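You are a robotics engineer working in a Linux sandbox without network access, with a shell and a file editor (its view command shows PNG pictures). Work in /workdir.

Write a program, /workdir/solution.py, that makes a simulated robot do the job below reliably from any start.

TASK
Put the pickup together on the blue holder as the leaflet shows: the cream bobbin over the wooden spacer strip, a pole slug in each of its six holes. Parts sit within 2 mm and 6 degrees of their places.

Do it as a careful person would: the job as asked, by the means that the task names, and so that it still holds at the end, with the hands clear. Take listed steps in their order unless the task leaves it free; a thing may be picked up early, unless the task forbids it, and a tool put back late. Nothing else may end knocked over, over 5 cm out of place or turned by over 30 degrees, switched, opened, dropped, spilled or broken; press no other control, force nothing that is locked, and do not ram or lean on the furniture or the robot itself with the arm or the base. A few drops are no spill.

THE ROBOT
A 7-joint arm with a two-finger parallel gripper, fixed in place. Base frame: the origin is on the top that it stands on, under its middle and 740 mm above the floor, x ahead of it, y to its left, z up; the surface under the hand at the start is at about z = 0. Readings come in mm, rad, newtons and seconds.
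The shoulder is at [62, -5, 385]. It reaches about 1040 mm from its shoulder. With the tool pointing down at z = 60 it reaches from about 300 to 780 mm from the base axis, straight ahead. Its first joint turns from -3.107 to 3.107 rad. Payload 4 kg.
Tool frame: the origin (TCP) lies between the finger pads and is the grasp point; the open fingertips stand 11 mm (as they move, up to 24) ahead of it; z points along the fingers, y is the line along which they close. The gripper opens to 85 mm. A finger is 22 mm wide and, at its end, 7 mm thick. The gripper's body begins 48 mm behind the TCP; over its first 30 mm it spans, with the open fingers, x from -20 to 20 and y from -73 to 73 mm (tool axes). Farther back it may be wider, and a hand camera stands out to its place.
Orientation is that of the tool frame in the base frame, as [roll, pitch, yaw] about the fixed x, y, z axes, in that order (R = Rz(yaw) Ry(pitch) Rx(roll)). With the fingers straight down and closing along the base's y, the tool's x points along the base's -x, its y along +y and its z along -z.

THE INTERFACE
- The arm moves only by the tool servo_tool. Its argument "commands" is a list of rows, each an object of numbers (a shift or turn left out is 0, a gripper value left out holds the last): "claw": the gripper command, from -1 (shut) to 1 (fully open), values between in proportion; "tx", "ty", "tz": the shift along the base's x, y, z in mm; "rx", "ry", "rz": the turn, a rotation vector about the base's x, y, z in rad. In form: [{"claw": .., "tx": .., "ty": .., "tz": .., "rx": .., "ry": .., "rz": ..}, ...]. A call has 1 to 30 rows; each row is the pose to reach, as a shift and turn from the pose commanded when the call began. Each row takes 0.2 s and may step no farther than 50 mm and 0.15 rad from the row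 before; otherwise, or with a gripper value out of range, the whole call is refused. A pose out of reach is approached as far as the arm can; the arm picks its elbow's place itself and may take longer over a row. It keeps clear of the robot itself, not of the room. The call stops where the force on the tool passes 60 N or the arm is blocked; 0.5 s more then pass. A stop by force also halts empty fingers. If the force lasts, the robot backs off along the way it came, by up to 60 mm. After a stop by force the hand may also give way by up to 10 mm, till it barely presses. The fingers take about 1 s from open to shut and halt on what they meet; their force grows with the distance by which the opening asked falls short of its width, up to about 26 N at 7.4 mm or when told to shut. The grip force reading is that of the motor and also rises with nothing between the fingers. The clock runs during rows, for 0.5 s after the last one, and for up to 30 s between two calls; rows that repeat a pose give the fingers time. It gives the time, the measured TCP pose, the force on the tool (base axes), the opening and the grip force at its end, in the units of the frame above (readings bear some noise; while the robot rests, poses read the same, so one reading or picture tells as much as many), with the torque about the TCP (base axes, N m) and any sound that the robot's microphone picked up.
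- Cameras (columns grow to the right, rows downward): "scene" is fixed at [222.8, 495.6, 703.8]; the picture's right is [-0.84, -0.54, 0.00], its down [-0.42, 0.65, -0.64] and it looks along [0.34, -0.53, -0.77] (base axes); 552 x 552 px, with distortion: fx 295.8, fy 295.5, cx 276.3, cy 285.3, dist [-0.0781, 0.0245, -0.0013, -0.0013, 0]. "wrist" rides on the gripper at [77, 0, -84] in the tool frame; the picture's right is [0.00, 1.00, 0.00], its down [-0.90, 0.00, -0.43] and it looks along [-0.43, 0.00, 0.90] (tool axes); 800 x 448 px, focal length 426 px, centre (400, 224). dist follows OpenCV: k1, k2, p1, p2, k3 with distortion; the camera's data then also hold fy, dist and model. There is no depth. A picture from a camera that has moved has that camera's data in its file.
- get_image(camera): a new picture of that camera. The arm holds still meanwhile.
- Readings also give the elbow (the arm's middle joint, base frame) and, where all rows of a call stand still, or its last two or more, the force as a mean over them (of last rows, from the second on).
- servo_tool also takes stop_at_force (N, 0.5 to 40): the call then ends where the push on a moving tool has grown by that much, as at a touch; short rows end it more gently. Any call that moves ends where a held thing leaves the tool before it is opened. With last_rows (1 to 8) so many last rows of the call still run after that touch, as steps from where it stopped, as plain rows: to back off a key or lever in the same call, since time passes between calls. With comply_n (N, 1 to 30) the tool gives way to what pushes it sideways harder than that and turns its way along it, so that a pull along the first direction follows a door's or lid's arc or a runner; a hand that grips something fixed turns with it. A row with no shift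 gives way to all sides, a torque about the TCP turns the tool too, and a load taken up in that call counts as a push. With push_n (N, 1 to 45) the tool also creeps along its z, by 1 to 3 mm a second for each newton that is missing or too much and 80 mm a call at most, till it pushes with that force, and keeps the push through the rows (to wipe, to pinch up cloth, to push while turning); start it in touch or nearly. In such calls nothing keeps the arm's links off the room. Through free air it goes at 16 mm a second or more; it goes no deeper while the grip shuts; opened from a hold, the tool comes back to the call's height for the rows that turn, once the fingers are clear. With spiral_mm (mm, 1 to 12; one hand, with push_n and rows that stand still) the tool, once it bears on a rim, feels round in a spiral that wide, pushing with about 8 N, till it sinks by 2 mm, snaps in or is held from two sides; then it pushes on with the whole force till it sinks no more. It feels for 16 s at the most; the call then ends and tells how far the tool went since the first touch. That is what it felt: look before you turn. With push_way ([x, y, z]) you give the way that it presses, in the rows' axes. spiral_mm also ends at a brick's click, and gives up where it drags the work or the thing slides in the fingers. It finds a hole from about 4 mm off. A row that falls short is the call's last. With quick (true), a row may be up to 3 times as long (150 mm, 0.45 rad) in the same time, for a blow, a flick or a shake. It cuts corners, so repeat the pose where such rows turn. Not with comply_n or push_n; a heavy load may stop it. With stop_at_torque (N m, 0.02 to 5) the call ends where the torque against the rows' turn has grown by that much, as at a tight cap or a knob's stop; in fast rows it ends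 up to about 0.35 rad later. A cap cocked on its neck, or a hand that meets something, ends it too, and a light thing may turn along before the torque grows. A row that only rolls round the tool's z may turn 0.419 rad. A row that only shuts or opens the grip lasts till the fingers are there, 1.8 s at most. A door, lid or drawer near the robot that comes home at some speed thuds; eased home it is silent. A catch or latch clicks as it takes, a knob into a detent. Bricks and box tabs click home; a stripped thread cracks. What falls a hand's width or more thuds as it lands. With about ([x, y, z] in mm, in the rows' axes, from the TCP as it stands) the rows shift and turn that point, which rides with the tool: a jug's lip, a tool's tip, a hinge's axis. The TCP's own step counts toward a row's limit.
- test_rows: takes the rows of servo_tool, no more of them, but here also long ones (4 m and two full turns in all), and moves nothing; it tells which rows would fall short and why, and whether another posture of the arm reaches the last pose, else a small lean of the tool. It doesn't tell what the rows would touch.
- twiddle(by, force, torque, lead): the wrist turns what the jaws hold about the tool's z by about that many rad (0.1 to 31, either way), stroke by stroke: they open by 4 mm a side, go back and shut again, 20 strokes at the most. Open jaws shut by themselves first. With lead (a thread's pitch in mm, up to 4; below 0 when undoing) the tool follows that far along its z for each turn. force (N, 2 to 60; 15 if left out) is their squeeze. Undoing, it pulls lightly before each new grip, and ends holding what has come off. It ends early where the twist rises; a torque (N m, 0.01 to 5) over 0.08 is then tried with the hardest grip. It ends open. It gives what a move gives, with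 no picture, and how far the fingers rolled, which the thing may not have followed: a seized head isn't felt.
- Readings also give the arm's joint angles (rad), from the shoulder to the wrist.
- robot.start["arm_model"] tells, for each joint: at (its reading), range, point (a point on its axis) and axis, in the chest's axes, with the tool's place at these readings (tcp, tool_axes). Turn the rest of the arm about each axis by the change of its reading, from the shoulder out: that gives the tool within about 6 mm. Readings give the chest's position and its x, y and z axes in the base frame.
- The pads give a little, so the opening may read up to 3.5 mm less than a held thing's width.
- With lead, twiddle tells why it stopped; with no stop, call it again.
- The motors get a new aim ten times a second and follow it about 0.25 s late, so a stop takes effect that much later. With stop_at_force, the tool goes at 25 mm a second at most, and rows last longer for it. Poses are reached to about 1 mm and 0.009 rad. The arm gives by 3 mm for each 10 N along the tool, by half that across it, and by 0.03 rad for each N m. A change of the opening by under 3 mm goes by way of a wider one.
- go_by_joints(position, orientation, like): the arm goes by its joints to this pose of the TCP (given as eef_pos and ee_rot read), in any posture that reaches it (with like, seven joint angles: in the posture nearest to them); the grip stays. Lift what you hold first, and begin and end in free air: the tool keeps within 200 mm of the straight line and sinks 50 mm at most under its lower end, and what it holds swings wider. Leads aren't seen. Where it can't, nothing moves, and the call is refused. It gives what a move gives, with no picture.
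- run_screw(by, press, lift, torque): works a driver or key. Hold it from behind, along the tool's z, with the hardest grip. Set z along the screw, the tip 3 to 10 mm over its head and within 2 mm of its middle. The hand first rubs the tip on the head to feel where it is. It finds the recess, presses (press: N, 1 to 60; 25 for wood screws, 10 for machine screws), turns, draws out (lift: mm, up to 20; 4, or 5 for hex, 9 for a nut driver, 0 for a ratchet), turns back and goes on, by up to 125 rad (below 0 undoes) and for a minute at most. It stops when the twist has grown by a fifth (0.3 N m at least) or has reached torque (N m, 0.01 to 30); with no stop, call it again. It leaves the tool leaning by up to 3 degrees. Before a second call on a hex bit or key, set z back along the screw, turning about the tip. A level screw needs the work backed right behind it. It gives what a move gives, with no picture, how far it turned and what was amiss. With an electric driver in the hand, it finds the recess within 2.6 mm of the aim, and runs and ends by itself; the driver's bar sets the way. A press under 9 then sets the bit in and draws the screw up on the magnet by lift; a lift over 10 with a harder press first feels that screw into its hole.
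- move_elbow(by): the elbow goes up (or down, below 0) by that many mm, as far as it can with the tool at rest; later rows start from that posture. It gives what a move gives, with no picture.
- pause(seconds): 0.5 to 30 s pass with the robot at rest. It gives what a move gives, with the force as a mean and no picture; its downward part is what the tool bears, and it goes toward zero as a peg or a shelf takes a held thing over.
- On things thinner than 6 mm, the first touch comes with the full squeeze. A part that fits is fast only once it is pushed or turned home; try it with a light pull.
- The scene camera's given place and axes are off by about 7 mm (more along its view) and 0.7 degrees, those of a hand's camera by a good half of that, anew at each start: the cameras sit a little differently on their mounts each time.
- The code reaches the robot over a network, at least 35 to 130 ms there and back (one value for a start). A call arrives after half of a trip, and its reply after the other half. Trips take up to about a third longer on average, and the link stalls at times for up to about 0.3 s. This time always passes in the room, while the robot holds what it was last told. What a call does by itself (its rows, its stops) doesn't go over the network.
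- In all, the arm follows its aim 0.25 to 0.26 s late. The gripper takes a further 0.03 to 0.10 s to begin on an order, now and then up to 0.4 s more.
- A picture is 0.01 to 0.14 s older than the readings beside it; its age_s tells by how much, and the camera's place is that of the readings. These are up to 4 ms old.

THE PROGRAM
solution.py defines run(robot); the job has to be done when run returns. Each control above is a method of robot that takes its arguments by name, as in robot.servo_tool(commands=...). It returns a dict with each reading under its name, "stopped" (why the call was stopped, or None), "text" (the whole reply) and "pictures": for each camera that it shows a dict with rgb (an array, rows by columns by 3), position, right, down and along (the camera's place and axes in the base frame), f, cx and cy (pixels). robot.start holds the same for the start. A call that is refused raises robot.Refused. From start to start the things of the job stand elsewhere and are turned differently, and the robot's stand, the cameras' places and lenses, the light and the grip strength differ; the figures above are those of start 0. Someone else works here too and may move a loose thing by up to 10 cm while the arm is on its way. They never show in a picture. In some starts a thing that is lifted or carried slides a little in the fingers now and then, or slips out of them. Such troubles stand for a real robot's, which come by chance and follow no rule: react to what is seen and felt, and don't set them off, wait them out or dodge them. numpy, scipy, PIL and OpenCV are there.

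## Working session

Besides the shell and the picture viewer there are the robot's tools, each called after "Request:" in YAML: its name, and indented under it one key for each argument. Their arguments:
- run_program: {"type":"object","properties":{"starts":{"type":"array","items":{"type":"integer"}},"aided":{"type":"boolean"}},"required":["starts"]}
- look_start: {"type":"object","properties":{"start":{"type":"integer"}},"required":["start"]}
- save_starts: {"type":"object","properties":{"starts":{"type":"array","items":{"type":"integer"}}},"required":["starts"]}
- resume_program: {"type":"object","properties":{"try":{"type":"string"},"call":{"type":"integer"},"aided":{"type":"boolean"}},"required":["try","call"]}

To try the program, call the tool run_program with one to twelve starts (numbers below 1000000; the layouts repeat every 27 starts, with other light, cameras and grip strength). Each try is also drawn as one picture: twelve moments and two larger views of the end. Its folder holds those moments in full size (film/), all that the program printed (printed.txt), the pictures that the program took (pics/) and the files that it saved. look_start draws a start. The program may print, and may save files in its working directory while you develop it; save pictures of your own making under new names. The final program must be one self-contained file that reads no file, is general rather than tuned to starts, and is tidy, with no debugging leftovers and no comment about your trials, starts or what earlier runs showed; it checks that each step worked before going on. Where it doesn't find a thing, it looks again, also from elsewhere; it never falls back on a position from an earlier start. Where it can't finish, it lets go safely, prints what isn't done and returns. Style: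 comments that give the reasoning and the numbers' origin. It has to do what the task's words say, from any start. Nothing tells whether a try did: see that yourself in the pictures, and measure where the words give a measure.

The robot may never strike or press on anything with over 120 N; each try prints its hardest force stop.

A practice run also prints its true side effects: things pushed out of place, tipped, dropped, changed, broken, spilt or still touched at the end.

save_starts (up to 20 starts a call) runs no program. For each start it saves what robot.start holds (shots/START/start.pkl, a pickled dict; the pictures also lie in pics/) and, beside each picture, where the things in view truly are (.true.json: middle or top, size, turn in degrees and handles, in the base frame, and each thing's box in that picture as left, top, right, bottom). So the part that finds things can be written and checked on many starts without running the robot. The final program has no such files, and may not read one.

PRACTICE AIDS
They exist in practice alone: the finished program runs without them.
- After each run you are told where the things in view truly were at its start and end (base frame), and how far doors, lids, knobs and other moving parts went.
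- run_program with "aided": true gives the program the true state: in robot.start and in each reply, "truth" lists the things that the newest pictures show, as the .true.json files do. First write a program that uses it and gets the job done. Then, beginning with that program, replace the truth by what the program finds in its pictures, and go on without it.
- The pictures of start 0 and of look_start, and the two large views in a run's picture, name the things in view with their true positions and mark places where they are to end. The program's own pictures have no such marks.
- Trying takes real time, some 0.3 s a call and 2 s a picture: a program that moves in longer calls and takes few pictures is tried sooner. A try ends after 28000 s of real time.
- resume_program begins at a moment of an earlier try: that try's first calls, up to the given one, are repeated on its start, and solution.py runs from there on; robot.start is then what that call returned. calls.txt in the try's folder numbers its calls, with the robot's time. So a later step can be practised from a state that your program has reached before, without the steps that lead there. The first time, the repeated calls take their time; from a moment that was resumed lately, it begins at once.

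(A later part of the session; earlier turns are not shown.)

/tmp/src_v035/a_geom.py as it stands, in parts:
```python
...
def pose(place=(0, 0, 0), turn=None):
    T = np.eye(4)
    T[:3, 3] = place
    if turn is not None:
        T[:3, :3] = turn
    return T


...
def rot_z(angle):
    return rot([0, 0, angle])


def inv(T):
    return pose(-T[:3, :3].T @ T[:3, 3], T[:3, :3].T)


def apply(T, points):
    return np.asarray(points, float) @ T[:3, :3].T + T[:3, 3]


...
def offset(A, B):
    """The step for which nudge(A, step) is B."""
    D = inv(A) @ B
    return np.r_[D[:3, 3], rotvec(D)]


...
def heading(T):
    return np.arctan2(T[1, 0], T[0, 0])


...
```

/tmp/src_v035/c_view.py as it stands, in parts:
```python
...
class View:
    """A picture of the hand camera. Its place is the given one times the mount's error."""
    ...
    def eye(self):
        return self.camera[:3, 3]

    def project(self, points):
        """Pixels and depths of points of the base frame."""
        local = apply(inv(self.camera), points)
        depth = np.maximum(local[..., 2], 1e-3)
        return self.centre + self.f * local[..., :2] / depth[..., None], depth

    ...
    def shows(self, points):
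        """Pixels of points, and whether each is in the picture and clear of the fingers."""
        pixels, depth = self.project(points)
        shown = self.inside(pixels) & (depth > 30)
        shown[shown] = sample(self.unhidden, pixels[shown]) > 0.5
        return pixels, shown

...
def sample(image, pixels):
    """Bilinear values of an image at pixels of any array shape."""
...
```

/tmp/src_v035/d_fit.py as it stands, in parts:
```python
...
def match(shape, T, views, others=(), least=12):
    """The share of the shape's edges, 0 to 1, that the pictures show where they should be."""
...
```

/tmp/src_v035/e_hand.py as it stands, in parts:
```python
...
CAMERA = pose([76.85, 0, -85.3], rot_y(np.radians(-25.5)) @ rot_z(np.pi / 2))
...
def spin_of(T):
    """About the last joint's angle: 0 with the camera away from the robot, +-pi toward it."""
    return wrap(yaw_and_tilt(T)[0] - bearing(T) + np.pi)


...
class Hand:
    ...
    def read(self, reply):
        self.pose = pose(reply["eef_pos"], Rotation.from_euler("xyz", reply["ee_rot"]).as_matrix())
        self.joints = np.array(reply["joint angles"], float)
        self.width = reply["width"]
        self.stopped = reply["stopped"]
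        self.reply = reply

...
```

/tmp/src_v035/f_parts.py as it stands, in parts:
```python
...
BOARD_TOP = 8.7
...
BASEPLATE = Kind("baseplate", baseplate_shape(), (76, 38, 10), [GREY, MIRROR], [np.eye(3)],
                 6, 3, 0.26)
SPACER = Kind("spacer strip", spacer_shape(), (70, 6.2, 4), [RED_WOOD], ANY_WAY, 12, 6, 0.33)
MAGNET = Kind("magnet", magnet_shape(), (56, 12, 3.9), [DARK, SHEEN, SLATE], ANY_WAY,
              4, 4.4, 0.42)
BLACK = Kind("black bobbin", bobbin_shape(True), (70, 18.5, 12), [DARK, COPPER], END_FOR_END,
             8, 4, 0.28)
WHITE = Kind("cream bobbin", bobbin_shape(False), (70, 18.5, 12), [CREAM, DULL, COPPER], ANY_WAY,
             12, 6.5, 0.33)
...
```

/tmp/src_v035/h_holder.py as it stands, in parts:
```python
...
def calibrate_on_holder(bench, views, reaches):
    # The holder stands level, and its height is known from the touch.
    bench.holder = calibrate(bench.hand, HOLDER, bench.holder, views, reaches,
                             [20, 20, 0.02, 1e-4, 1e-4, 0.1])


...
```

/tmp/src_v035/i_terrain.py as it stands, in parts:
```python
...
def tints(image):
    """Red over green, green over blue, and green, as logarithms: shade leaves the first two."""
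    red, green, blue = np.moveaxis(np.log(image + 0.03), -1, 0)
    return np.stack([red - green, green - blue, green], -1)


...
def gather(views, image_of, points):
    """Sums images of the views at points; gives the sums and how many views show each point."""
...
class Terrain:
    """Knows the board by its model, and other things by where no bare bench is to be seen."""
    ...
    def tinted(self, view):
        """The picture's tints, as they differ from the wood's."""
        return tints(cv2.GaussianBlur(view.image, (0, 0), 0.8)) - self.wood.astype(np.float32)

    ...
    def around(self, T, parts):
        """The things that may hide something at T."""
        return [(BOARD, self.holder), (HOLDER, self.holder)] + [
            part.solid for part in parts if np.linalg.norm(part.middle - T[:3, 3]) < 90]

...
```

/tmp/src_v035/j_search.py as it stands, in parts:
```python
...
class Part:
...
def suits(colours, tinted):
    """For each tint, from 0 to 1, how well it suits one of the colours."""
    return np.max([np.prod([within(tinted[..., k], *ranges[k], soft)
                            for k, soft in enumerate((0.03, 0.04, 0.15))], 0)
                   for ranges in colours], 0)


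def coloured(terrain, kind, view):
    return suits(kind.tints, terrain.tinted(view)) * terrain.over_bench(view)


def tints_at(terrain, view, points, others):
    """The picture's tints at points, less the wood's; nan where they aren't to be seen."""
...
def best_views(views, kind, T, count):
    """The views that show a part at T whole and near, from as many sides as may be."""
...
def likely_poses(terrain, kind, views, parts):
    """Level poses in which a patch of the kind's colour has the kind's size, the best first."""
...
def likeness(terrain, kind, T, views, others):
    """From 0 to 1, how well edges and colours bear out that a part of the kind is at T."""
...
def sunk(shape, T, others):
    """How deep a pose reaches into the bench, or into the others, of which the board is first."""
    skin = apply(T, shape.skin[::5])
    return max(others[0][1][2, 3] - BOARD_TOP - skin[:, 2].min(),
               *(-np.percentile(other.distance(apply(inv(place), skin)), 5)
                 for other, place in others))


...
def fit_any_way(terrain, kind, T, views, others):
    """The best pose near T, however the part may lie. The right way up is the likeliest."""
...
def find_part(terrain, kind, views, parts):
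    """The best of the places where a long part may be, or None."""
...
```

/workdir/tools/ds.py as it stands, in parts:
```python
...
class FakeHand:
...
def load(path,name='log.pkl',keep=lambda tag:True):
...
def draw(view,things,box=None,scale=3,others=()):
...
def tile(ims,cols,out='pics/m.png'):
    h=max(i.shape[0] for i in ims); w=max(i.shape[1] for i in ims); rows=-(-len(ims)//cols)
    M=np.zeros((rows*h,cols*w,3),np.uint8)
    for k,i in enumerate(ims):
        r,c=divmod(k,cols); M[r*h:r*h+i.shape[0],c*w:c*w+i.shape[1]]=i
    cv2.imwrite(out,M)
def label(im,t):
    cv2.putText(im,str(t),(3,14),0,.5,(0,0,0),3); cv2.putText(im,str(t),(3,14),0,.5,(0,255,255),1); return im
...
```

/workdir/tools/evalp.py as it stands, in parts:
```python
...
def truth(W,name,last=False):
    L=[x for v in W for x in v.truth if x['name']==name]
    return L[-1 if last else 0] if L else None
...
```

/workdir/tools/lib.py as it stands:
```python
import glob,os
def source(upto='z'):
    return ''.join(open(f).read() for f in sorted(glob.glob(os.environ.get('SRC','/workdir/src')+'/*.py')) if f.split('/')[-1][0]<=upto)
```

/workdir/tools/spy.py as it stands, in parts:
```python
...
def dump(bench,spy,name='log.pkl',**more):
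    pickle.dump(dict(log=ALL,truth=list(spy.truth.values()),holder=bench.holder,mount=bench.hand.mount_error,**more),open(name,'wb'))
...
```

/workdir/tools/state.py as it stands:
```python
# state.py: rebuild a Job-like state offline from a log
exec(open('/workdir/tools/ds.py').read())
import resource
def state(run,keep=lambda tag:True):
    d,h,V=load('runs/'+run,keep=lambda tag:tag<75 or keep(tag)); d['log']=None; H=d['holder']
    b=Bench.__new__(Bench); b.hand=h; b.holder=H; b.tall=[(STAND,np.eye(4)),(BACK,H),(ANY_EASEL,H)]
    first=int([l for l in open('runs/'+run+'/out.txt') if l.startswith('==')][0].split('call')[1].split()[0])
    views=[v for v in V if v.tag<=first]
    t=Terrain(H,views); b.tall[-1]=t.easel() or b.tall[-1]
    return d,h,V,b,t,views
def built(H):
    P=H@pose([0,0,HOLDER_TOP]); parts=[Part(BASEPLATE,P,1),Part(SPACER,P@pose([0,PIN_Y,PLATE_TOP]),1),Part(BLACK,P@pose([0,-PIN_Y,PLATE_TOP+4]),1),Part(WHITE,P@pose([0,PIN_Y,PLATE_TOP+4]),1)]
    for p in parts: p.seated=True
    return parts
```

View /workdir/runs/036_start1014/film.png

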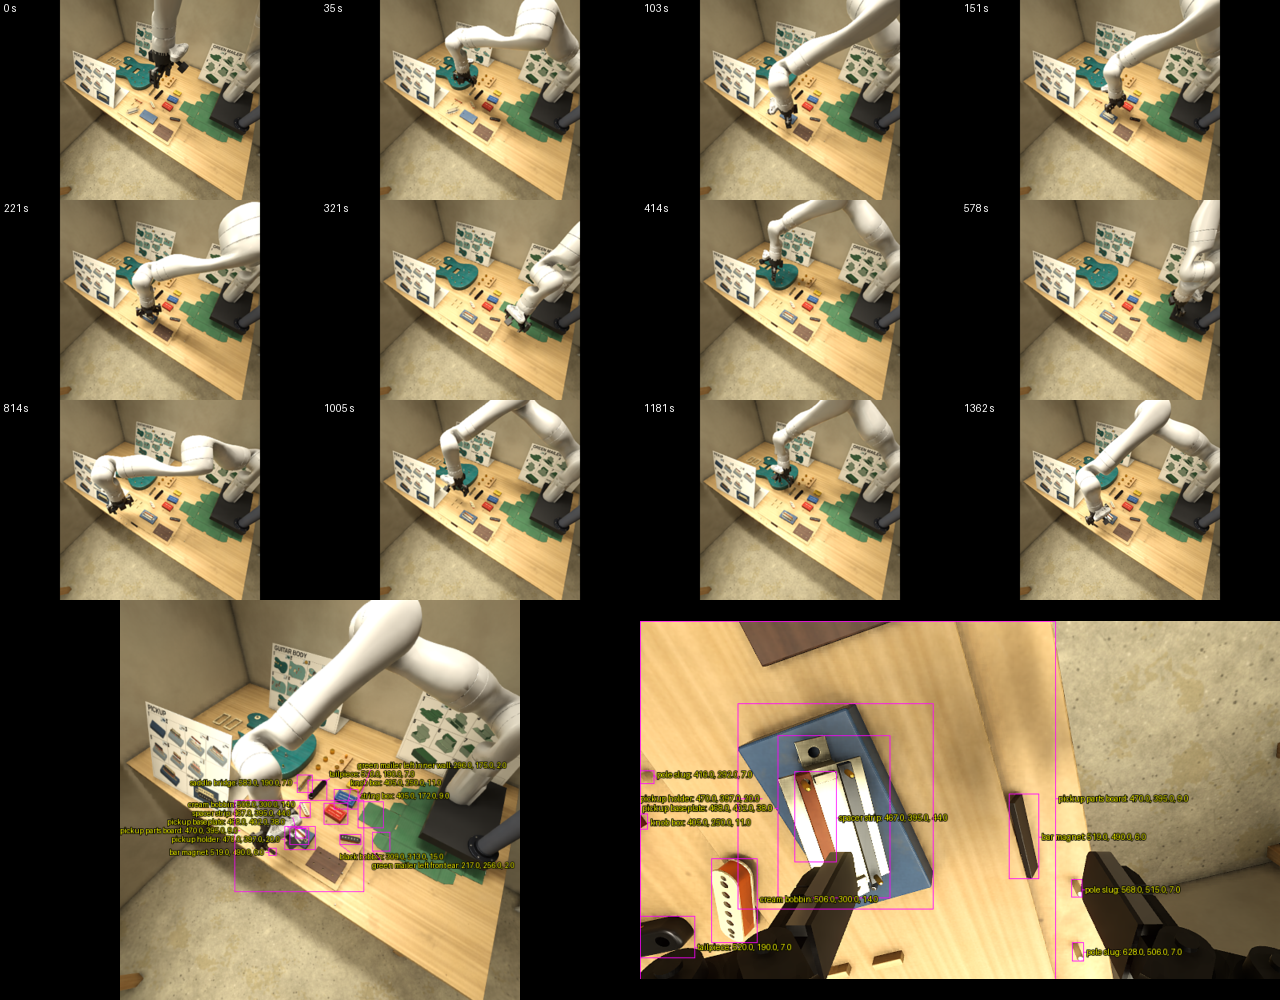

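```bash
cd /workdir; cat tools/ds.py tools/see.py; cat tools/evalp.py; cat tools/evsum.py; ls runs | grep -E "start(15|42|69|96|123|1014)$"
```

```text
import sys,pickle,time,glob,os
sys.path.insert(0,'/workdir/tools')
from lib import source
exec(source())
np.set_printoptions(precision=2,suppress=True,linewidth=200)
class FakeHand:
    def __init__(s): s.mount_error=np.eye(4); s.width=85; s.spin=0; s.pose=pose([450,200,200],POINT_DOWN)
def load(path,name='log.pkl',keep=lambda tag:True):
    d=pickle.load(open(path+'/'+name,'rb')); h=FakeHand(); V=[]; h.mount_error=d['mount']
    for l in d['log']:
        if not keep(l['tag']): continue
        h.width=l['width']; G=l['given']
        pic=dict(rgb=cv2.imdecode(l['jpg'],1),right=G[:3,0],down=G[:3,1],along=G[:3,2],position=G[:3,3],f=l['f'],cx=l['centre'][0]+.5,cy=l['centre'][1]+.5)
        v=View(pic,h); v.tag=l.get('tag'); v.truth=l.get('truth'); V.append(v)
    h.width=85
    return d,h,V
def draw(view,things,box=None,scale=3,others=()):
    im=cv2.resize(view.rgb[...,::-1],None,fx=scale,fy=scale,interpolation=cv2.INTER_CUBIC)
    for k,(shape,T) in enumerate(things):
        _,_,px,_,_=edges_in_view(view,shape,T,others)
        for p in px: cv2.circle(im,tuple(np.round(((p+.5)*scale-.5)*16).astype(int).tolist()),16,[(0,0,255),(0,255,0),(255,0,255),(255,255,0)][k%4],-1,cv2.LINE_AA,4)
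    if box is not None:
        c,(w,h)=box; x,y=int((c[0]-w/2)*scale),int((c[1]-h/2)*scale); im=cv2.copyMakeBorder(im,900*scale,900*scale,900*scale,900*scale,cv2.BORDER_CONSTANT)
        x=int(np.clip(x,-900*scale,1200*scale)); y=int(np.clip(y,-900*scale,900*scale))
        im=im[y+900*scale:y+900*scale+h*scale,x+900*scale:x+900*scale+w*scale].copy()
    return im
def tile(ims,cols,out='pics/m.png'):
    h=max(i.shape[0] for i in ims); w=max(i.shape[1] for i in ims); rows=-(-len(ims)//cols)
    M=np.zeros((rows*h,cols*w,3),np.uint8)
    for k,i in enumerate(ims):
        r,c=divmod(k,cols); M[r*h:r*h+i.shape[0],c*w:c*w+i.shape[1]]=i
    cv2.imwrite(out,M)
def label(im,t):
    cv2.putText(im,str(t),(3,14),0,.5,(0,0,0),3); cv2.putText(im,str(t),(3,14),0,.5,(0,255,255),1); return im
SH={'pickup baseplate':(baseplate_shape(),22),'spacer strip':(spacer_shape(),4),'bar magnet':(magnet_shape(),4),'black bobbin':(bobbin_shape(True),12),'cream bobbin':(bobbin_shape(False),12),'pole slug':(slug_shape(),14)}
def first_truth(d):
    out=[]
    for t in d['truth']:
        if t['name'] in SH and not any(o['name']==t['name'] and (t['name']!='pole slug' or np.linalg.norm(np.subtract(o['centre'],t['centre']))<4 or sum(q['name']=='pole slug' for q in out)>=6) for o in out): out.append(t)
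    return out
# see.py run tag tag ... [w h scale]: crops round the fingertips (closed) or the holder/whole (open)
exec(open('/workdir/tools/ds.py').read())
def near(V,tag): return min(V,key=lambda v:abs(v.tag-tag))
def show(run,tags,box=(260,200),scale=1,at=None,cols=4,things=lambda v:[]):
    d,h,V=load('runs/'+run); ims=[]
    for t in tags:
        v=near(V,t); p=apply(v.tool,[0,0,30]) if at is None else (apply(d['holder'],[0,0,35]) if isinstance(at,str) else np.array(at,float))
        ims.append(label(draw(v,things(v),(v.project(p)[0],box),scale),f'{run[-2:]} {v.tag}'))
    return ims
# evalp.py runs... : long parts on logged surveys; prints true score/error, best false score, close refit
exec(open('/workdir/tools/state.py').read())
import re
cv2.setNumThreads(1)
K=[('pickup baseplate',BASEPLATE,11),('black bobbin',BLACK,6.5),('cream bobbin',WHITE,6),('spacer strip',SPACER,2),('bar magnet',MAGNET,2)]
def err(p,tr,z):
    e=np.linalg.norm(apply(p.pose,[0,0,z])-tr['centre']); a=np.degrees(lean(p.pose))
    return e,min(abs(a-tr['tilt']),abs(180-a-tr['tilt']))
def truth(W,name,last=False):
    L=[x for v in W for x in v.truth if x['name']==name]
    return L[-1 if last else 0] if L else None
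for run in sys.argv[1:]:
    txt=open(f'runs/{run}/out.txt').read()
    marks=[(m[0],int(m[1])) for m in re.findall(r'== (.*?) call (\d+)',txt)]
    d,h,V,b,t,views=state(run,lambda tag:any(n<tag<n+14 for k,n in marks if 'slug' not in k))
    parts=[]; t0=time.time(); found={}
    for name,kind,z in K:
        p=find_part(t,kind,views,parts); found[name]=p
        if p: parts.append(p)
    for name,kind,z in K:
        p=found[name]; tr=truth(views,name); line=f'{run} {kind.name:13s} tilt {tr["tilt"] if tr else -1:3d} '
        if p is None or tr is None: print(line,'NONE' if p is None else 'notruth',flush=True); continue
        e,a=err(p,tr,z); line+=f'{"ok " if e<6 else "BAD"} {p.score:.2f} e {e:.1f} a {a:.0f}'
        if e<6:
            f=find_part(t,kind,views,parts); line+=f' | false {f.score if f else 0:.2f}'
            if f: line+=str(apply(inv(t.holder),f.middle).round().astype(int).tolist()).replace(' ','')
            c=[n for k,n in marks if k==kind.name][0]; W=[v for v in V if v.tag>c][:3]; tr2=truth(W,name)
            if tr2 and np.linalg.norm(np.subtract(tr2['centre'],tr['centre']))<2 and all(np.linalg.norm(v.eye-p.middle)<240 for v in W):
                q=refit_part(t,p,W,t.around(p.pose,[o for o in parts if o is not p and o.kind is BLACK and kind is MAGNET or o is not p and o.kind is WHITE]))
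                e,a=err(q,tr2,z); line+=f' | close {q.score:.2f} e {e:.1f} a {a:.0f}'
        print(line,flush=True)
    print(run,'time',round(time.time()-t0),flush=True)
import sys,re,collections,numpy as np
for f in sys.argv[1:]:
    S=collections.defaultdict(lambda:collections.defaultdict(list)); print('##',f)
    for l in open(f):
        m=re.match(r'(\S+) (.{13}) tilt +(-?\d+) (.*)',l)
        if not m:
            if 'time' not in l: print(l.rstrip())
            continue
        run=m[1][1:3]+'s'+m[1][9:]; k=m[2].strip(); r=m[4]
        if not r.startswith('ok'): print('  ',l.rstrip()); continue
        S[k]['far'].append((float(r.split()[1]),run))
        x=re.search(r'false (\d\.\d+)(\S*)',r); S[k]['false'].append((float(x[1]),run+x[2]))
        x=re.search(r'close (\S+) e (\S+) a (\S+)',r)
        if x: S[k]['close'].append((float(x[1]),run)); S[k]['err'].append((float(x[2]),run)); S[k]['ang'].append((float(x[3]),run))
    for k,s in S.items():
        print(k,len(s['far']))
        for n,v in s.items():
            v=sorted(v,reverse=n in('false','err','ang')); print('   ',n,'med',np.median([x for x,_ in v]).round(2),' '.join(f'{x}({r})' for x,r in v[:4]))
027_start15
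029_start15
033_start123
036_start1014
```

```bash
cd /workdir; cat tools/state.py tools/lib.py; cat > tools/pl.py <<'EOF'
# loader for unaided runs: pictures from pics/, calibration redone
exec(open('/workdir/tools/ds.py').read())
import json
HOLD=[((611.9,-52.8),135),((470,395.1),180),((520,395),180),((470.2,88.6),135)]
class FakeBench: pass
def pics(run):
    fs=sorted(glob.glob(f'/workdir/runs/{run}/pics/*_wrist.png'),key=lambda f:int(f.split('/')[-1].split('_')[0]))[1:]
    out=[]
    for f in fs:
        j=json.load(open(f[:-4]+'.json')); G=pose(j['position'],np.array([j['right'],j['down'],j['along']]).T)
        out.append((int(f.split('/')[-1].split('_')[0]),f,j,G@inv(CAMERA)))
    return out
def view_of(p,h,width=85):
    h.width=width; v=View(dict(p[2],rgb=cv2.imread(p[1])[...,::-1]),h); v.tag=p[0]; h.width=85; return v
def explore(run):
    P=pics(run); h=FakeHand(); tip=np.array([apply(p[3],[0,0,24.2]) for p in P])
    k=np.flatnonzero(abs(tip[:,2]-24.7)<2)[0]; xy,yaw=min(HOLD,key=lambda o:np.linalg.norm(tip[k,:2]-o[0]))
    b=FakeBench(); b.hand=h; b.holder=pose([*tip[k,:2],BOARD_TOP],rot_z(np.radians(yaw)))
    V=[view_of(p,h) for p in P[k-6:k]]; calibrate_on_holder(b,V,(24,20,16,12,8,6,4,3,2,2))
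    V+=[view_of(p,h,0) for p in P[k:k+2]]; b.holder[2,3]=P[k][3][2,3]-24.2-16
    calibrate_on_holder(b,V,(6,4,3,2,2,1.5,1.5))
    V+=[view_of(p,h) for p in P[k+2:k+20]]; calibrate_on_holder(b,V,(3,2,1.5,1.5))
    return P,h,b,Terrain(b.holder,V),V
EOF
cat > /tmp/a.py <<'EOF'
exec(open('/workdir/tools/pl.py').read())
P,h,b,t,V=explore('036_start1014'); print(b.holder[:3,3],np.degrees(heading(b.holder)),offset(np.eye(4),h.mount_error))
parts=[]
for kind in (BASEPLATE,BLACK,WHITE,SPACER,MAGNET):
    p=find_part(t,kind,V,parts); print(kind.name,p and (p.middle,round(p.score,2),np.degrees(p.tilt)))
    if p: parts.append(p)
for T in likely_poses(t,MAGNET,V,parts[:4]):
    near=best_views(V,MAGNET,T,5); o=t.around(T,parts[:4]); F=fit_any_way(t,MAGNET,T,near,o); p=Part(MAGNET,F,likeness(t,MAGNET,F,near,o))
    print(apply(T,MAGNET.middle),round(np.degrees(heading(T))),'->',p.middle,round(np.degrees(p.tilt)),round(p.score,2),round(match(MAGNET.shape,F,near,o),2),round(sunk(MAGNET.shape,F,o),1))
    if np.linalg.norm(p.middle-[519,490,6])<15:
        tile([label(draw(v,[(MAGNET.shape,F)],(v.project(np.array([519,490,6.]))[0],(130,130)),3,o),v.tag) for v in near],4)
# where the tool went
for p in P:
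    tp=apply(p[3],[0,0,20])
    if tp[2]<42 and p[0]<640: print(p[0],tp.round(),end='; ')
EOF
timeout 500 python3 /tmp/a.py
```

```text
# state.py: rebuild a Job-like state offline from a log
exec(open('/workdir/tools/ds.py').read())
import resource
def state(run,keep=lambda tag:True):
    d,h,V=load('runs/'+run,keep=lambda tag:tag<75 or keep(tag)); d['log']=None; H=d['holder']
    b=Bench.__new__(Bench); b.hand=h; b.holder=H; b.tall=[(STAND,np.eye(4)),(BACK,H),(ANY_EASEL,H)]
    first=int([l for l in open('runs/'+run+'/out.txt') if l.startswith('==')][0].split('call')[1].split()[0])
    views=[v for v in V if v.tag<=first]
    t=Terrain(H,views); b.tall[-1]=t.easel() or b.tall[-1]
    return d,h,V,b,t,views
def built(H):
    P=H@pose([0,0,HOLDER_TOP]); parts=[Part(BASEPLATE,P,1),Part(SPACER,P@pose([0,PIN_Y,PLATE_TOP]),1),Part(BLACK,P@pose([0,-PIN_Y,PLATE_TOP+4]),1),Part(WHITE,P@pose([0,PIN_Y,PLATE_TOP+4]),1)]
    for p in parts: p.seated=True
    return parts
import glob,os
def source(upto='z'):
    return ''.join(open(f).read() for f in sorted(glob.glob(os.environ.get('SRC','/workdir/src')+'/*.py')) if f.split('/')[-1][0]<=upto)
[469.99 394.53   8.55] -179.93000999283854 [-4.12  1.78 -7.59  0.01  0.    0.  ]
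baseplate (array([593.05, 417.6 ,  13.17]), np.float64(0.53), np.float64(0.15715686589594138))
black bobbin (array([308.92, 312.44,  14.42]), np.float64(0.61), np.float64(0.7703504444678005))
cream bobbin (array([506.34, 299.25,  13.69]), np.float64(0.58), np.float64(18.39943766942742))
spacer strip (array([610.  , 330.49,  19.23]), np.float64(0.71), np.float64(3.015902596468196))
magnet (array([421.43, 394.36,  24.94]), np.float64(0.48), np.float64(0.15027500042704903))
[520.22 208.59   1.95] -90 -> [519.78 207.22   8.77] 29 0.14 0.2 -3.5
[518.25 180.59   1.95] -90 -> [514.62 178.69   4.26] 30 0.17 0.32 0.7
[414.24 188.46   1.95] -180 -> [414.89 188.86   2.16] 10 0.28 0.49 0.8
[517.99 394.59  31.5 ] -90 -> [519.18 394.34  24.71] 7 0.48 0.52 1.5
[423.99 396.48  31.5 ] -90 -> [421.43 394.36  24.94] 0 0.48 0.52 1.6
[441.96 418.5   26.5 ] -180 -> [442.69 418.48  23.47] 14 0.07 0.44 1.6
[497.96 418.57  26.5 ] -180 -> [497.72 417.8   22.93] 7 0.17 0.63 4.3
[384.24 188.43   1.95] -175 -> [392.53 191.64   7.41] 86 0.36 0.69 -1.3
22 [470. 394.  29.]; 85 [593. 418.  39.]; 87 [593. 418.  39.]; 90 [593. 418.  14.]; 97 [469. 394.  41.]; 99 [470. 394.  41.]; 101 [470. 394.  39.]; 105 [470. 394.  30.]; 126 [614. 330.  31.]; 128 [614. 331.  30.]; 131 [614. 330.  20.]; 145 [474. 385.  39.]; 193 [415. 400.  29.]; 491 [429. 395.  38.]; 493 [429. 394.  37.]; 496 [429. 394.  30.]; 
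```

```bash
cd /workdir; cat > /tmp/a.py <<'EOF'
exec(open('/workdir/tools/pl.py').read())
P,h,b,t,V=explore('036_start1014')
kind=MAGNET; c=np.array([519,490,6.])
points = t.grid.copy(); points[..., 2] = ndimage.maximum_filter(points[..., 2], 12) + 3.9
votes, seen = gather(V, lambda view: coloured(t, kind, view), points); votes=votes/np.maximum(seen,1.5)
cv2.imwrite('pics/v.png',cv2.resize(np.uint8(255*votes[::-1]),None,fx=3,fy=3,interpolation=cv2.INTER_NEAREST))
ims=[]
for v in V:
    px,sh=v.shows(c[None])
    if sh[0]:
        a=draw(v,[],(px[0],(120,120)),1); w=copy(v); w.rgb=np.uint8(255*coloured(t,kind,v))[...,None].repeat(3,2)
        ims.append(label(np.vstack([a,draw(w,[],(px[0],(120,120)),1)]),v.tag)); print(v.tag,sample(t.tinted(v),px)[0], sample(t.tinted(v),v.project(np.array([[421,394,24.7]]))[0])[0])
tile(ims,9); m=cv2.imread('pics/m.png'); v=cv2.imread('pics/v.png')[100:]; W=max(m.shape[1],v.shape[1])
cv2.imwrite('pics/m.png',np.vstack([np.pad(i,((0,0),(0,W-i.shape[1]),(0,0))) for i in (m,v)]))
EOF
timeout 500 python3 /tmp/a.py
```

```text
4 [ 0.08 -0.11 -0.75] [-0.2  -0.41 -0.25]
7 [ 0.02 -0.19 -0.78] [-0.19 -0.41 -0.15]
12 [ 0.09 -0.06 -0.7 ] [-0.27 -0.48 -0.54]
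14 [ 0.02 -0.19 -0.7 ] [-0.3  -0.49 -0.86]
17 [ 0.03 -0.15 -0.61] [-0.28 -0.49 -0.71]
52 [ 0.09 -0.04 -0.6 ] [ 0.01 -0.14 -1.4 ]
61 [ 0.1   0.   -1.04] [-0.32 -0.5  -0.29]
63 [ 0.09  0.   -1.27] [-0.26 -0.47 -0.37]
65 [ 0.11  0.01 -0.96] [-0.3  -0.49 -0.3 ]
```

View /workdir/pics/m.png

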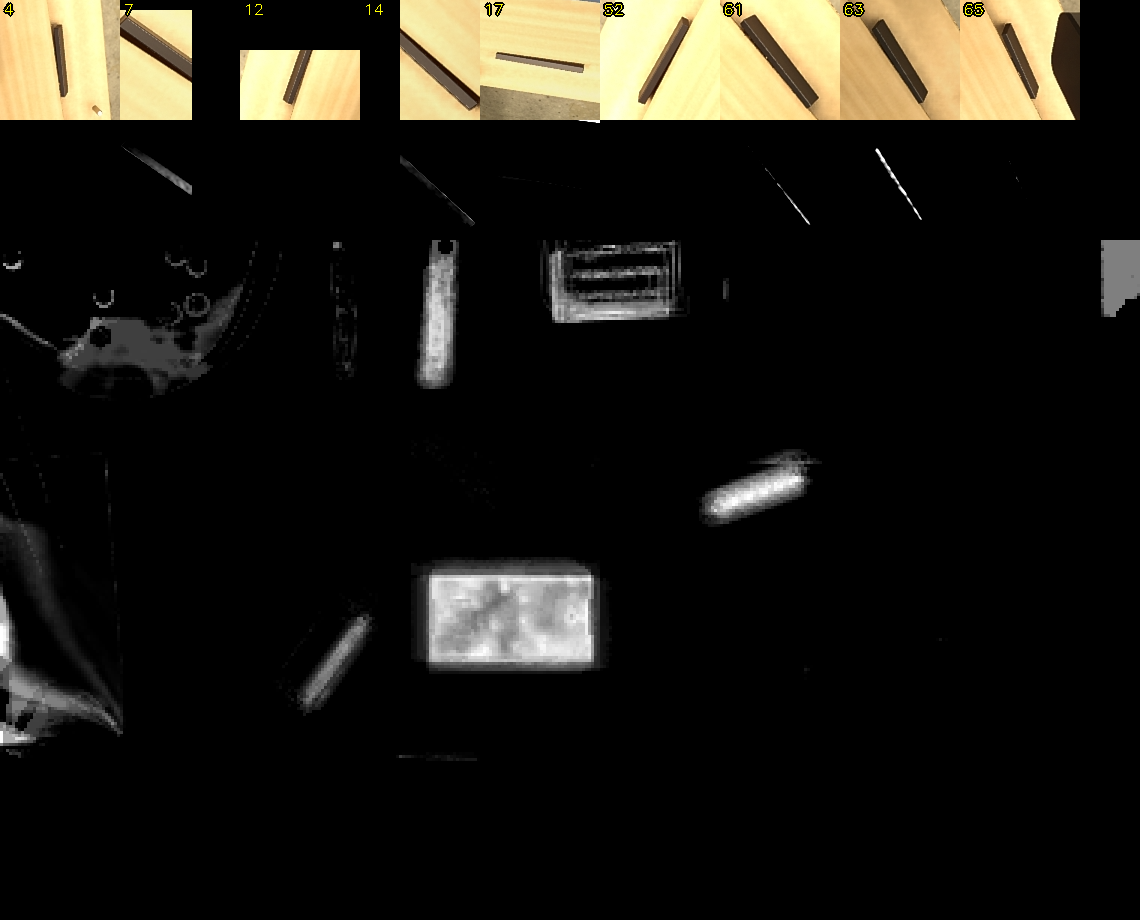

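```bash
cd /workdir; cat > /tmp/a.py <<'EOF'
exec(open('/workdir/tools/pl.py').read())
cv2.setNumThreads(1)
runs=[os.path.basename(d) for r in ('033','034','035','036') for d in sorted(glob.glob(f'runs/{r}_*'))]
out={}
for run in runs:
    P=pics(run); h=FakeHand(); tip=np.array([apply(p[3],[0,0,24.2]) for p in P])
    k=np.flatnonzero(abs(tip[:,2]-24.7)<2)[0]; xy,yaw=min(HOLD,key=lambda o:np.linalg.norm(tip[k,:2]-o[0]))
    H=pose([*xy,BOARD_TOP],rot_z(np.radians(yaw))); V=[view_of(p,h) for p in P[k-6:k+20]]
    board = apply(H, [(x, y, 0) for x in range(-200, 80, 4) for y in range(-85, 90, 4) if abs(x)>70 or abs(y)>45])
    C=[]; 
    for v in V:
        px,sh=v.shows(board); C.append(sample(v.image,px[sh]))
    C=np.vstack(C); T=tints(C); out[run]=C
    s=f'{run[-4:]} med {np.median(T,0)} clip {np.mean(C[:,0]>0.97):.2f} |'
    for a,b in ((.3,.5),(.5,.65),(.65,.8),(.8,.9),(.9,.97),(.97,1.1)):
        m=(C[:,0]>a)&(C[:,0]<=b); s+=(' %.2f/%.2f(%2d)'%(*np.median(T[m],0)[:2],100*m.mean()) if m.mean()>0.01 else ' '*14)
    print(s,flush=True)
pickle.dump(out,open('/tmp/wood.pkl','wb'))
EOF
timeout 550 python3 /tmp/a.py
```

```text
t117 med [ 0.18  0.29 -0.59] clip 0.00 | 0.19/0.31( 8) 0.18/0.30(43) 0.17/0.28(39) 0.01/0.01( 2)                            
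t118 med [ 0.14  0.34 -0.33] clip 0.04 | 0.17/0.36( 4) 0.16/0.37(11) 0.15/0.36(31) 0.14/0.34(31) 0.13/0.32(13) 0.11/0.28( 4)
t119 med [ 0.21  0.32 -0.59] clip 0.01 | 0.23/0.34(13) 0.22/0.34(30) 0.21/0.32(40) 0.20/0.31( 7) 0.10/0.17( 1)              
t120 med [ 0.21  0.43 -0.48] clip 0.01 | 0.24/0.45( 7) 0.22/0.45(18) 0.21/0.43(41) 0.20/0.42(26) 0.11/0.29( 2)              
t121 med [ 0.18  0.38 -0.49] clip 0.00 | 0.21/0.42( 8) 0.19/0.39(22) 0.18/0.37(48) 0.17/0.35(14) 0.17/0.34( 2)              
t122 med [ 0.19  0.34 -0.45] clip 0.01 | 0.21/0.35( 5) 0.21/0.37(16) 0.19/0.34(47) 0.18/0.32(21) 0.17/0.30( 3) 0.15/0.26( 1)
t123 med [ 0.2   0.36 -0.39] clip 0.01 | 0.24/0.39( 5) 0.22/0.39(12) 0.21/0.37(29) 0.20/0.35(35) 0.19/0.35(12) 0.16/0.29( 1)
t124 med [ 0.15  0.31 -0.51] clip 0.00 | 0.17/0.33( 9) 0.15/0.33(28) 0.14/0.31(53) 0.14/0.30( 1)                            
t125 med [ 0.17  0.37 -0.39] clip 0.02 | 0.20/0.39( 3) 0.19/0.40(10) 0.18/0.38(37) 0.16/0.36(26) 0.16/0.35(13) 0.14/0.36( 2)
t126 med [ 0.16  0.37 -0.44] clip 0.00 | 0.20/0.41( 9) 0.18/0.40(19) 0.16/0.38(30) 0.15/0.37(28) 0.15/0.35( 4)              
t127 med [ 0.21  0.39 -0.41] clip 0.09 | 0.23/0.37( 6) 0.23/0.41(10) 0.22/0.40(30) 0.21/0.38(27) 0.21/0.37(11) 0.19/0.37( 9)
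t128 med [ 0.07  0.27 -0.28] clip 0.00 | 0.10/0.30( 3) 0.08/0.30( 9) 0.07/0.28(45) 0.06/0.26(36) 0.06/0.25( 3)              
t129 med [ 0.18  0.43 -0.63] clip 0.00 | 0.20/0.45(20) 0.18/0.44(36) 0.18/0.43(34) 0.07/0.27( 1)                            
t130 med [ 0.19  0.35 -0.44] clip 0.01 | 0.23/0.38( 6) 0.20/0.37(15) 0.19/0.35(39) 0.18/0.34(28) 0.18/0.33( 4) 0.02/0.19( 1)
t131 med [ 0.18  0.36 -0.32] clip 0.07 | 0.22/0.39( 2) 0.20/0.40( 8) 0.19/0.38(26) 0.18/0.36(29) 0.17/0.34(22) 0.16/0.33( 6)
t132 med [ 0.23  0.47 -0.62] clip 0.00 | 0.26/0.49(10) 0.24/0.48(31) 0.22/0.47(48) 0.21/0.45( 1)                            
t133 med [ 0.19  0.4  -0.61] clip 0.00 | 0.21/0.42(12) 0.20/0.41(34) 0.19/0.40(40) 0.17/0.38( 2)                            
t134 med [ 0.24  0.46 -0.47] clip 0.02 | 0.27/0.49( 5) 0.25/0.48(16) 0.24/0.46(39) 0.23/0.46(27) 0.22/0.45( 4) 0.22/0.44( 1)
1000 med [ 0.19  0.36 -0.44] clip 0.00 | 0.23/0.39( 6) 0.20/0.38(13) 0.19/0.37(41) 0.18/0.35(27) 0.17/0.33( 3)              
1001 med [ 0.12  0.34 -0.42] clip 0.01 | 0.14/0.36( 7) 0.13/0.37(21) 0.12/0.34(50) 0.11/0.32(13) 0.10/0.29( 2)              
1002 med [ 0.14  0.36 -0.62] clip 0.00 | 0.16/0.38(13) 0.14/0.36(62) 0.13/0.33(17)                                          
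1003 med [ 0.18  0.3  -0.22] clip 0.34 | 0.23/0.34( 2) 0.21/0.34( 4) 0.20/0.33(11) 0.19/0.31(21) 0.18/0.30(24) 0.16/0.29(33)
1004 med [ 0.16  0.4  -0.45] clip 0.00 | 0.19/0.43( 7) 0.17/0.41(21) 0.16/0.39(46) 0.15/0.38(18) 0.15/0.36( 1)              
1005 med [ 0.16  0.38 -0.42] clip 0.01 | 0.18/0.40( 5) 0.17/0.41(15) 0.16/0.38(46) 0.15/0.36(23) 0.14/0.33( 2)              
1006 med [ 0.22  0.39 -0.45] clip 0.03 | 0.25/0.40( 6) 0.24/0.41(14) 0.22/0.39(40) 0.22/0.38(27) 0.21/0.36( 4) 0.21/0.37( 2)
1007 med [ 0.22  0.37 -0.49] clip 0.00 | 0.26/0.42( 5) 0.24/0.40(18) 0.22/0.38(40) 0.21/0.36(28) 0.21/0.35( 3)              
1008 med [ 0.24  0.44 -0.58] clip 0.01 | 0.27/0.44( 8) 0.25/0.46(27) 0.24/0.44(48) 0.23/0.43( 8) 0.21/0.39( 1)              
1009 med [ 0.21  0.39 -0.44] clip 0.01 | 0.24/0.41( 5) 0.22/0.41(14) 0.21/0.40(39) 0.20/0.37(29) 0.19/0.35( 5)              
1010 med [ 0.22  0.34 -0.42] clip 0.02 | 0.25/0.37( 6) 0.24/0.36(14) 0.23/0.35(29) 0.22/0.34(33) 0.21/0.34(10) 0.08/0.19( 1)
1011 med [ 0.21  0.38 -0.4 ] clip 0.03 | 0.25/0.41( 4) 0.23/0.40(10) 0.22/0.39(30) 0.21/0.37(30) 0.20/0.36(15) 0.08/0.22( 3)
1012 med [ 0.19  0.36 -0.45] clip 0.01 | 0.22/0.39( 6) 0.20/0.39(18) 0.19/0.37(41) 0.18/0.35(25) 0.08/0.22( 2)              
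1013 med [ 0.16  0.35 -0.3 ] clip 0.04 | 0.21/0.43( 2) 0.19/0.42( 8) 0.18/0.39(25) 0.15/0.35(38) 0.10/0.33(17) 0.11/0.33( 3)
1014 med [ 0.16  0.4  -0.16] clip 0.53 | 0.26/0.49( 2) 0.24/0.48( 3) 0.23/0.46( 8) 0.22/0.44(11) 0.20/0.41(17) 0.10/0.38(52)
1015 med [ 0.24  0.44 -0.57] clip 0.00 | 0.28/0.48( 8) 0.26/0.45(22) 0.24/0.43(49) 0.23/0.43(14)                            
1016 med [ 0.17  0.36 -0.38] clip 0.00 | 0.21/0.40( 5) 0.19/0.39(11) 0.17/0.37(34) 0.16/0.35(32) 0.16/0.34( 9)              
1017 med [ 0.13  0.26 -0.21] clip 0.32 | 0.12/0.23( 3) 0.16/0.29( 4) 0.15/0.29(14) 0.14/0.28(24) 0.13/0.27(16) 0.10/0.24(32)
```

```bash
cd /workdir; cat > /tmp/a.py <<'EOF'
exec(open('/workdir/tools/pl.py').read())
P=pics('036_start1011'); last=None
for p in P:
    T=p[3]; tp=apply(T,[0,0,20])
    if p[0]>330 and tp[2]<70 and (last is None or np.linalg.norm(tp-last)>25 or p[0]-lt>8): print(p[0],tp.round(),'lean',round(np.degrees(np.arccos(-T[2,2]))),'spin',round(spin_of(T),1),end='; '); last=tp
    if tp[2]<70: lt=p[0]
print()
for p in P:
    if p[0]>440:
        T=p[3]; j=p[2]; e=np.array(j['position']); a=np.array(j['along']); q=e+a*(8-e[2])/a[2]
        if apply(T,[0,0,20])[2]>70: print(p[0],q[:2].round().astype(int),end=' ')
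EOF
timeout 500 python3 /tmp/a.py
```

```text
332 [490. 385.  65.] lean 0 spin -0.7; 350 [666. 520.  61.] lean 15 spin -0.4; 354 [672. 444.  60.] lean 7 spin -0.3; 358 [697. 504.  28.] lean 16 spin 0.1; 370 [486. 379.  66.] lean 16 spin 1.0; /tmp/a.py:5: RuntimeWarning: invalid value encountered in arccos
  if p[0]>330 and tp[2]<70 and (last is None or np.linalg.norm(tp-last)>25 or p[0]-lt>8): print(p[0],tp.round(),'lean',round(np.degrees(np.arccos(-T[2,2]))),'spin',round(spin_of(T),1),end='; '); last=tp
Traceback (most recent call last):
  File "/tmp/a.py", line 5, in <module>
    if p[0]>330 and tp[2]<70 and (last is None or np.linalg.norm(tp-last)>25 or p[0]-lt>8): print(p[0],tp.round(),'lean',round(np.degrees(np.arccos(-T[2,2]))),'spin',round(spin_of(T),1),end='; '); last=tp
                                                                                                                         ~~~~~^^^^^^^^^^^^^^^^^^^^^^^^^^^^^^^^
ValueError: cannot convert float NaN to integer
```

```bash
cd /workdir; cat > /tmp/a.py <<'EOF'
exec(open('/workdir/tools/pl.py').read())
P=pics('036_start1011'); last=None; lt=0
for p in P:
    T=p[3]; tp=apply(T,[0,0,20]); j=p[2]; e=np.array(j['position']); a=np.array(j['along']); q=e+a*(8-e[2])/a[2]
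    if p[0]<430: continue
    if tp[2]<50:
        if last is None or np.linalg.norm(tp-last)>25 or p[0]-lt>8: print(f'\n{p[0]} AT',tp.round(),'lean',round(np.degrees(np.arccos(min(1,-T[2,2])))),'spin',round(spin_of(T),1),end='; '); last=tp
        lt=p[0]
    else: print(f'{p[0]}:{q[0]:.0f},{q[1]:.0f}',end=' ')
EOF
timeout 500 python3 /tmp/a.py
```

```text
430:420,283 432:421,219 
437 AT [460. 289.  24.] lean 0 spin 1.0; 446:456,386 448:458,385 450:459,385 452:459,386 455:463,385 461:416,428 463:413,370 465:409,310 467:388,555 469:380,499 471:381,435 
475 AT [421. 503.  26.] lean 1 spin 0.6; 485:446,385 487:447,386 489:449,385 491:449,385 494:453,386 499:407,427 501:403,369 503:399,309 505:421,548 507:415,487 509:415,425 
514 AT [451. 505.  15.] lean 0 spin 0.9; 
523 AT [389. 345.  27.] lean 1 spin -0.8; 533:352,392 535:345,334 538:342,269 
543 AT [385. 345.  33.] lean 58 spin -1.4; 554:397,428 556:392,370 558:391,310 560:351,390 563:344,334 565:344,270 567:260,345 569:293,284 571:364,284 573:399,345 575:364,406 577:294,407 579:357,398 581:350,338 583:351,276 589:396,426 591:393,371 593:389,310 595:357,397 597:350,339 599:350,275 605:398,427 607:392,370 609:388,309 611:358,398 613:349,338 615:351,275 621:396,428 623:393,369 625:389,309 627:359,399 629:349,337 631:350,276 
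637 AT [391. 351.  25.] lean 0 spin 1.5; 
649 AT [534. 330.  26.] lean 1 spin 0.2; 659:480,340 661:516,291 663:559,247 
672 AT [535. 331.  32.] lean 58 spin 2.2; 
683 AT [490. 301.  29.] lean 32 spin -1.9; 693:536,348 696:478,354 698:416,355 
702 AT [485. 308.  34.] lean 0 spin -0.1; 711:435,388 713:439,385 715:439,387 717:440,387 720:443,386 725:396,428 727:393,371 729:385,311 731:423,430 733:419,371 735:412,312 
```

```bash
cd /workdir; cat > /tmp/truth.py <<'EOF'
import pickle,glob,numpy as np
TR={}
for d in sorted(glob.glob('/workdir/runs/03[234]_*')):
    s=int(d.split('start')[1]); L=pickle.load(open(d+'/log.pkl','rb'))['log']; tr={}; slugs=[]
    for l in L:
        if l['tag']>72: break
        for t in l['truth']:
            if t['name']=='pole slug':
                if all(np.linalg.norm(np.subtract(t['centre'],o['centre']))>4 for o in slugs): slugs.append(t)
            else: tr.setdefault(t['name'],t)
    tr['slugs']=slugs; TR[s%27]=tr; print(s%27,len(tr),len(slugs),[tr[n]['tilt'] for n in tr if n!='slugs'],end=' | ')
pickle.dump(TR,open('/workdir/tools/truth.pkl','wb'))
print(tr['bar magnet'])
EOF
timeout 500 python3 /tmp/truth.py; ls runs/029_start15/pics | wc -l;  ls runs/031_start17/pics | wc -l; ls runs | grep -E "^0(29|3)" | wc -l
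```

```text
0 6 6 [6, 0, 0, 0, 0] | 1 6 6 [3, 0, 0, 0, 12] | 2 6 6 [0, 0, 0, 0, 0] | 3 6 6 [0, 0, 0, 0, 0] | 4 6 6 [3, 10, 0, 3, 0] | 5 6 6 [0, 0, 0, 0, 0] | 6 6 6 [0, 0, 0, 0, 0] | 7 6 6 [0, 12, 0, 0, 0] | 8 6 6 [34, 0, 0, 0, 34] | 9 6 6 [0, 10, 0, 0, 0] | 10 6 6 [0, 0, 0, 0, 0] | 11 6 6 [0, 0, 0, 0, 0] | 12 6 6 [6, 0, 0, 0, 0] | 13 6 6 [6, 0, 0, 14, 0] | 14 6 6 [8, 0, 0, 0, 0] | 15 6 6 [0, 60, 0, 0, 18] | 16 6 6 [3, 0, 0, 0, 24] | 17 6 6 [3, 17, 0, 0, 41] | 18 6 6 [0, 0, 0, 0, 14] | 19 6 6 [0, 17, 0, 0, 90] | 20 6 6 [6, 0, 0, 0, 0] | 21 6 6 [0, 0, 0, 0, 0] | 22 6 6 [0, 180, 0, 11, 0] | 23 6 6 [6, 0, 0, 0, 0] | 24 6 6 [0, 0, 0, 0, 0] | 25 6 6 [0, 0, 0, 0, 11] | 26 6 6 [0, 0, 0, 0, 0] | {'name': 'bar magnet', 'centre': [589.0, 94.0, 11.0], 'size': [56.0, 12.0, 4.0], 'yaw': -62.0, 'tilt': 0, 'foot_top_z': [9.0, 13.0]}
0
488
71ls: cannot access 'runs/029_start15/pics': No such file or directory
```

```bash
cd /workdir; cat >> tools/pl.py <<'EOF'
TR=pickle.load(open('/workdir/tools/truth.pkl','rb'))
def truth_of(run): return TR[int(run.split('start')[1])%27]
def cached(run):
    f=f'/workdir/runs/{run}/cal.pkl'
    if not os.path.exists(f):
        P,h,b,t,V=explore(run); pickle.dump((P,h.mount_error,b.holder,[(v.tag,v.width) for v in V]),open(f,'wb')); return P,h,t,V
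    P,m,H,tags=pickle.load(open(f,'rb')); h=FakeHand(); h.mount_error=m; by={p[0]:p for p in P}
    V=[view_of(by[k],h,w) for k,w in tags]
    return P,h,Terrain(H,V),V
def close_of(P,h,c,after=70):
    """first three successive near pictures aimed at c"""
    def aimed(p):
        e=np.array(p[2]['position']); d=c-e; n=np.linalg.norm(d)
        return 150<n<260 and d@p[2]['along']/n>0.85 and apply(p[3],[0,0,11])[2]>50
    for i in range(len(P)-2):
        if P[i][0]>after and all(aimed(p) for p in P[i:i+3]) and P[i+2][0]-P[i][0]<9 and all(abs(np.linalg.norm(c-np.array(p[2]['position']))-175)<4 or k!=1 for k,p in enumerate(P[i:i+3])):
            return [view_of(p,h) for p in P[i:i+3]]
ALLRUNS=[os.path.basename(d) for d in sorted(glob.glob('/workdir/runs/03*')) if os.path.isdir(d+'/pics')]
EOF
cat > /tmp/a.py <<'EOF'
exec(open('/workdir/tools/pl.py').read())
cv2.setNumThreads(1)
for run in sys.argv[1:]:
    try: P,h,t,V=cached(run)
    except Exception as e: print(run,'ERR',e); continue
    tr=truth_of(run)['bar magnet']; c=np.array(tr['centre']); a=np.radians(tr['yaw'])
    pts=c+np.outer(np.linspace(-20,20,9),[np.cos(a),np.sin(a),0])
    T=[np.nanmedian(tints_at(t,v,pts,[]),0) for v in V if v.shows(pts)[1].all()]
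    T=np.array(T); s=suits(MAGNET.tints,T)
    print(run[-8:],tr['tilt'],len(T),f'{s.mean():.2f}',np.median(T,0),'worst',T[s.argmin()] if s.min()<0.5 else '',close_of(P,h,c) is not None,flush=True)
EOF
ls runs | grep -E "^03" | while read r; do [ -d runs/$r/pics ] && echo $r; done > /tmp/runs.txt; wc -l /tmp/runs.txt; timeout 570 xargs -a /tmp/runs.txt -n 4 -P 2 python3 /tmp/a.py 2>&1 | sort -k4,4n | head -32
```

```text
62 /tmp/runs.txt
tart1014 60 6 0.00 [ 0.09 -0.03 -0.85] worst [ 0.08 -0.11 -0.72] False
0_start4 10 6 0.91 [-0.12 -0.3  -0.9 ] worst [-0.14 -0.3  -0.02] True
_start11 0 10 0.96 [-0.03 -0.23 -0.93] worst  True
_start16 0 8 1.00 [-0.1  -0.25 -0.98] worst  True
_start17 17 7 1.00 [-0.11 -0.24 -1.04] worst  True
_start17 17 7 1.00 [-0.11 -0.24 -1.06] worst  True
_start18 0 7 1.00 [-0.09 -0.27 -0.76] worst  True
_start19 17 5 1.00 [-0.11 -0.28 -0.9 ] worst  True
_start20 0 6 1.00 [-0.14 -0.31 -0.85] worst  True
_start20 0 6 1.00 [-0.14 -0.31 -0.92] worst  True
_start21 0 10 1.00 [-0.09 -0.25 -1.08] worst  True
_start23 0 8 1.00 [-0.13 -0.28 -0.99] worst  True
_start23 0 8 1.00 [-0.13 -0.28 -0.99] worst  True
_start24 0 11 1.00 [-0.11 -0.27 -0.82] worst  True
_start25 0 10 1.00 [-0.12 -0.31 -0.78] worst  True
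_start26 0 7 1.00 [-0.1  -0.28 -1.01] worst  True
_start26 0 7 1.00 [-0.1  -0.28 -1.02] worst  True
_start38 0 12 1.00 [-0.11 -0.24 -1.08] worst  True
start108 0 6 1.00 [-0.09 -0.25 -0.93] worst  True
start109 0 9 1.00 [-0.11 -0.27 -0.69] worst  True
start110 0 10 1.00 [-0.05 -0.28 -0.71] worst  True
start111 0 7 1.00 [-0.11 -0.25 -0.98] worst  True
start112 10 6 1.00 [-0.13 -0.27 -0.9 ] worst  True
start113 0 6 1.00 [-0.12 -0.28 -0.87] worst  True
start114 0 7 1.00 [-0.12 -0.27 -0.65] worst  True
start115 12 8 1.00 [-0.14 -0.3  -0.79] worst  True
start116 0 6 1.00 [-0.11 -0.27 -0.81] worst  True
start117 10 6 1.00 [-0.13 -0.28 -0.78] worst  True
start118 0 14 1.00 [-0.11 -0.25 -0.98] worst  True
start119 0 9 1.00 [-0.12 -0.28 -1.01] worst  True
start120 0 10 1.00 [-0.12 -0.26 -0.99] worst  True
start121 0 6 1.00 [-0.11 -0.25 -0.98] worst  False
```

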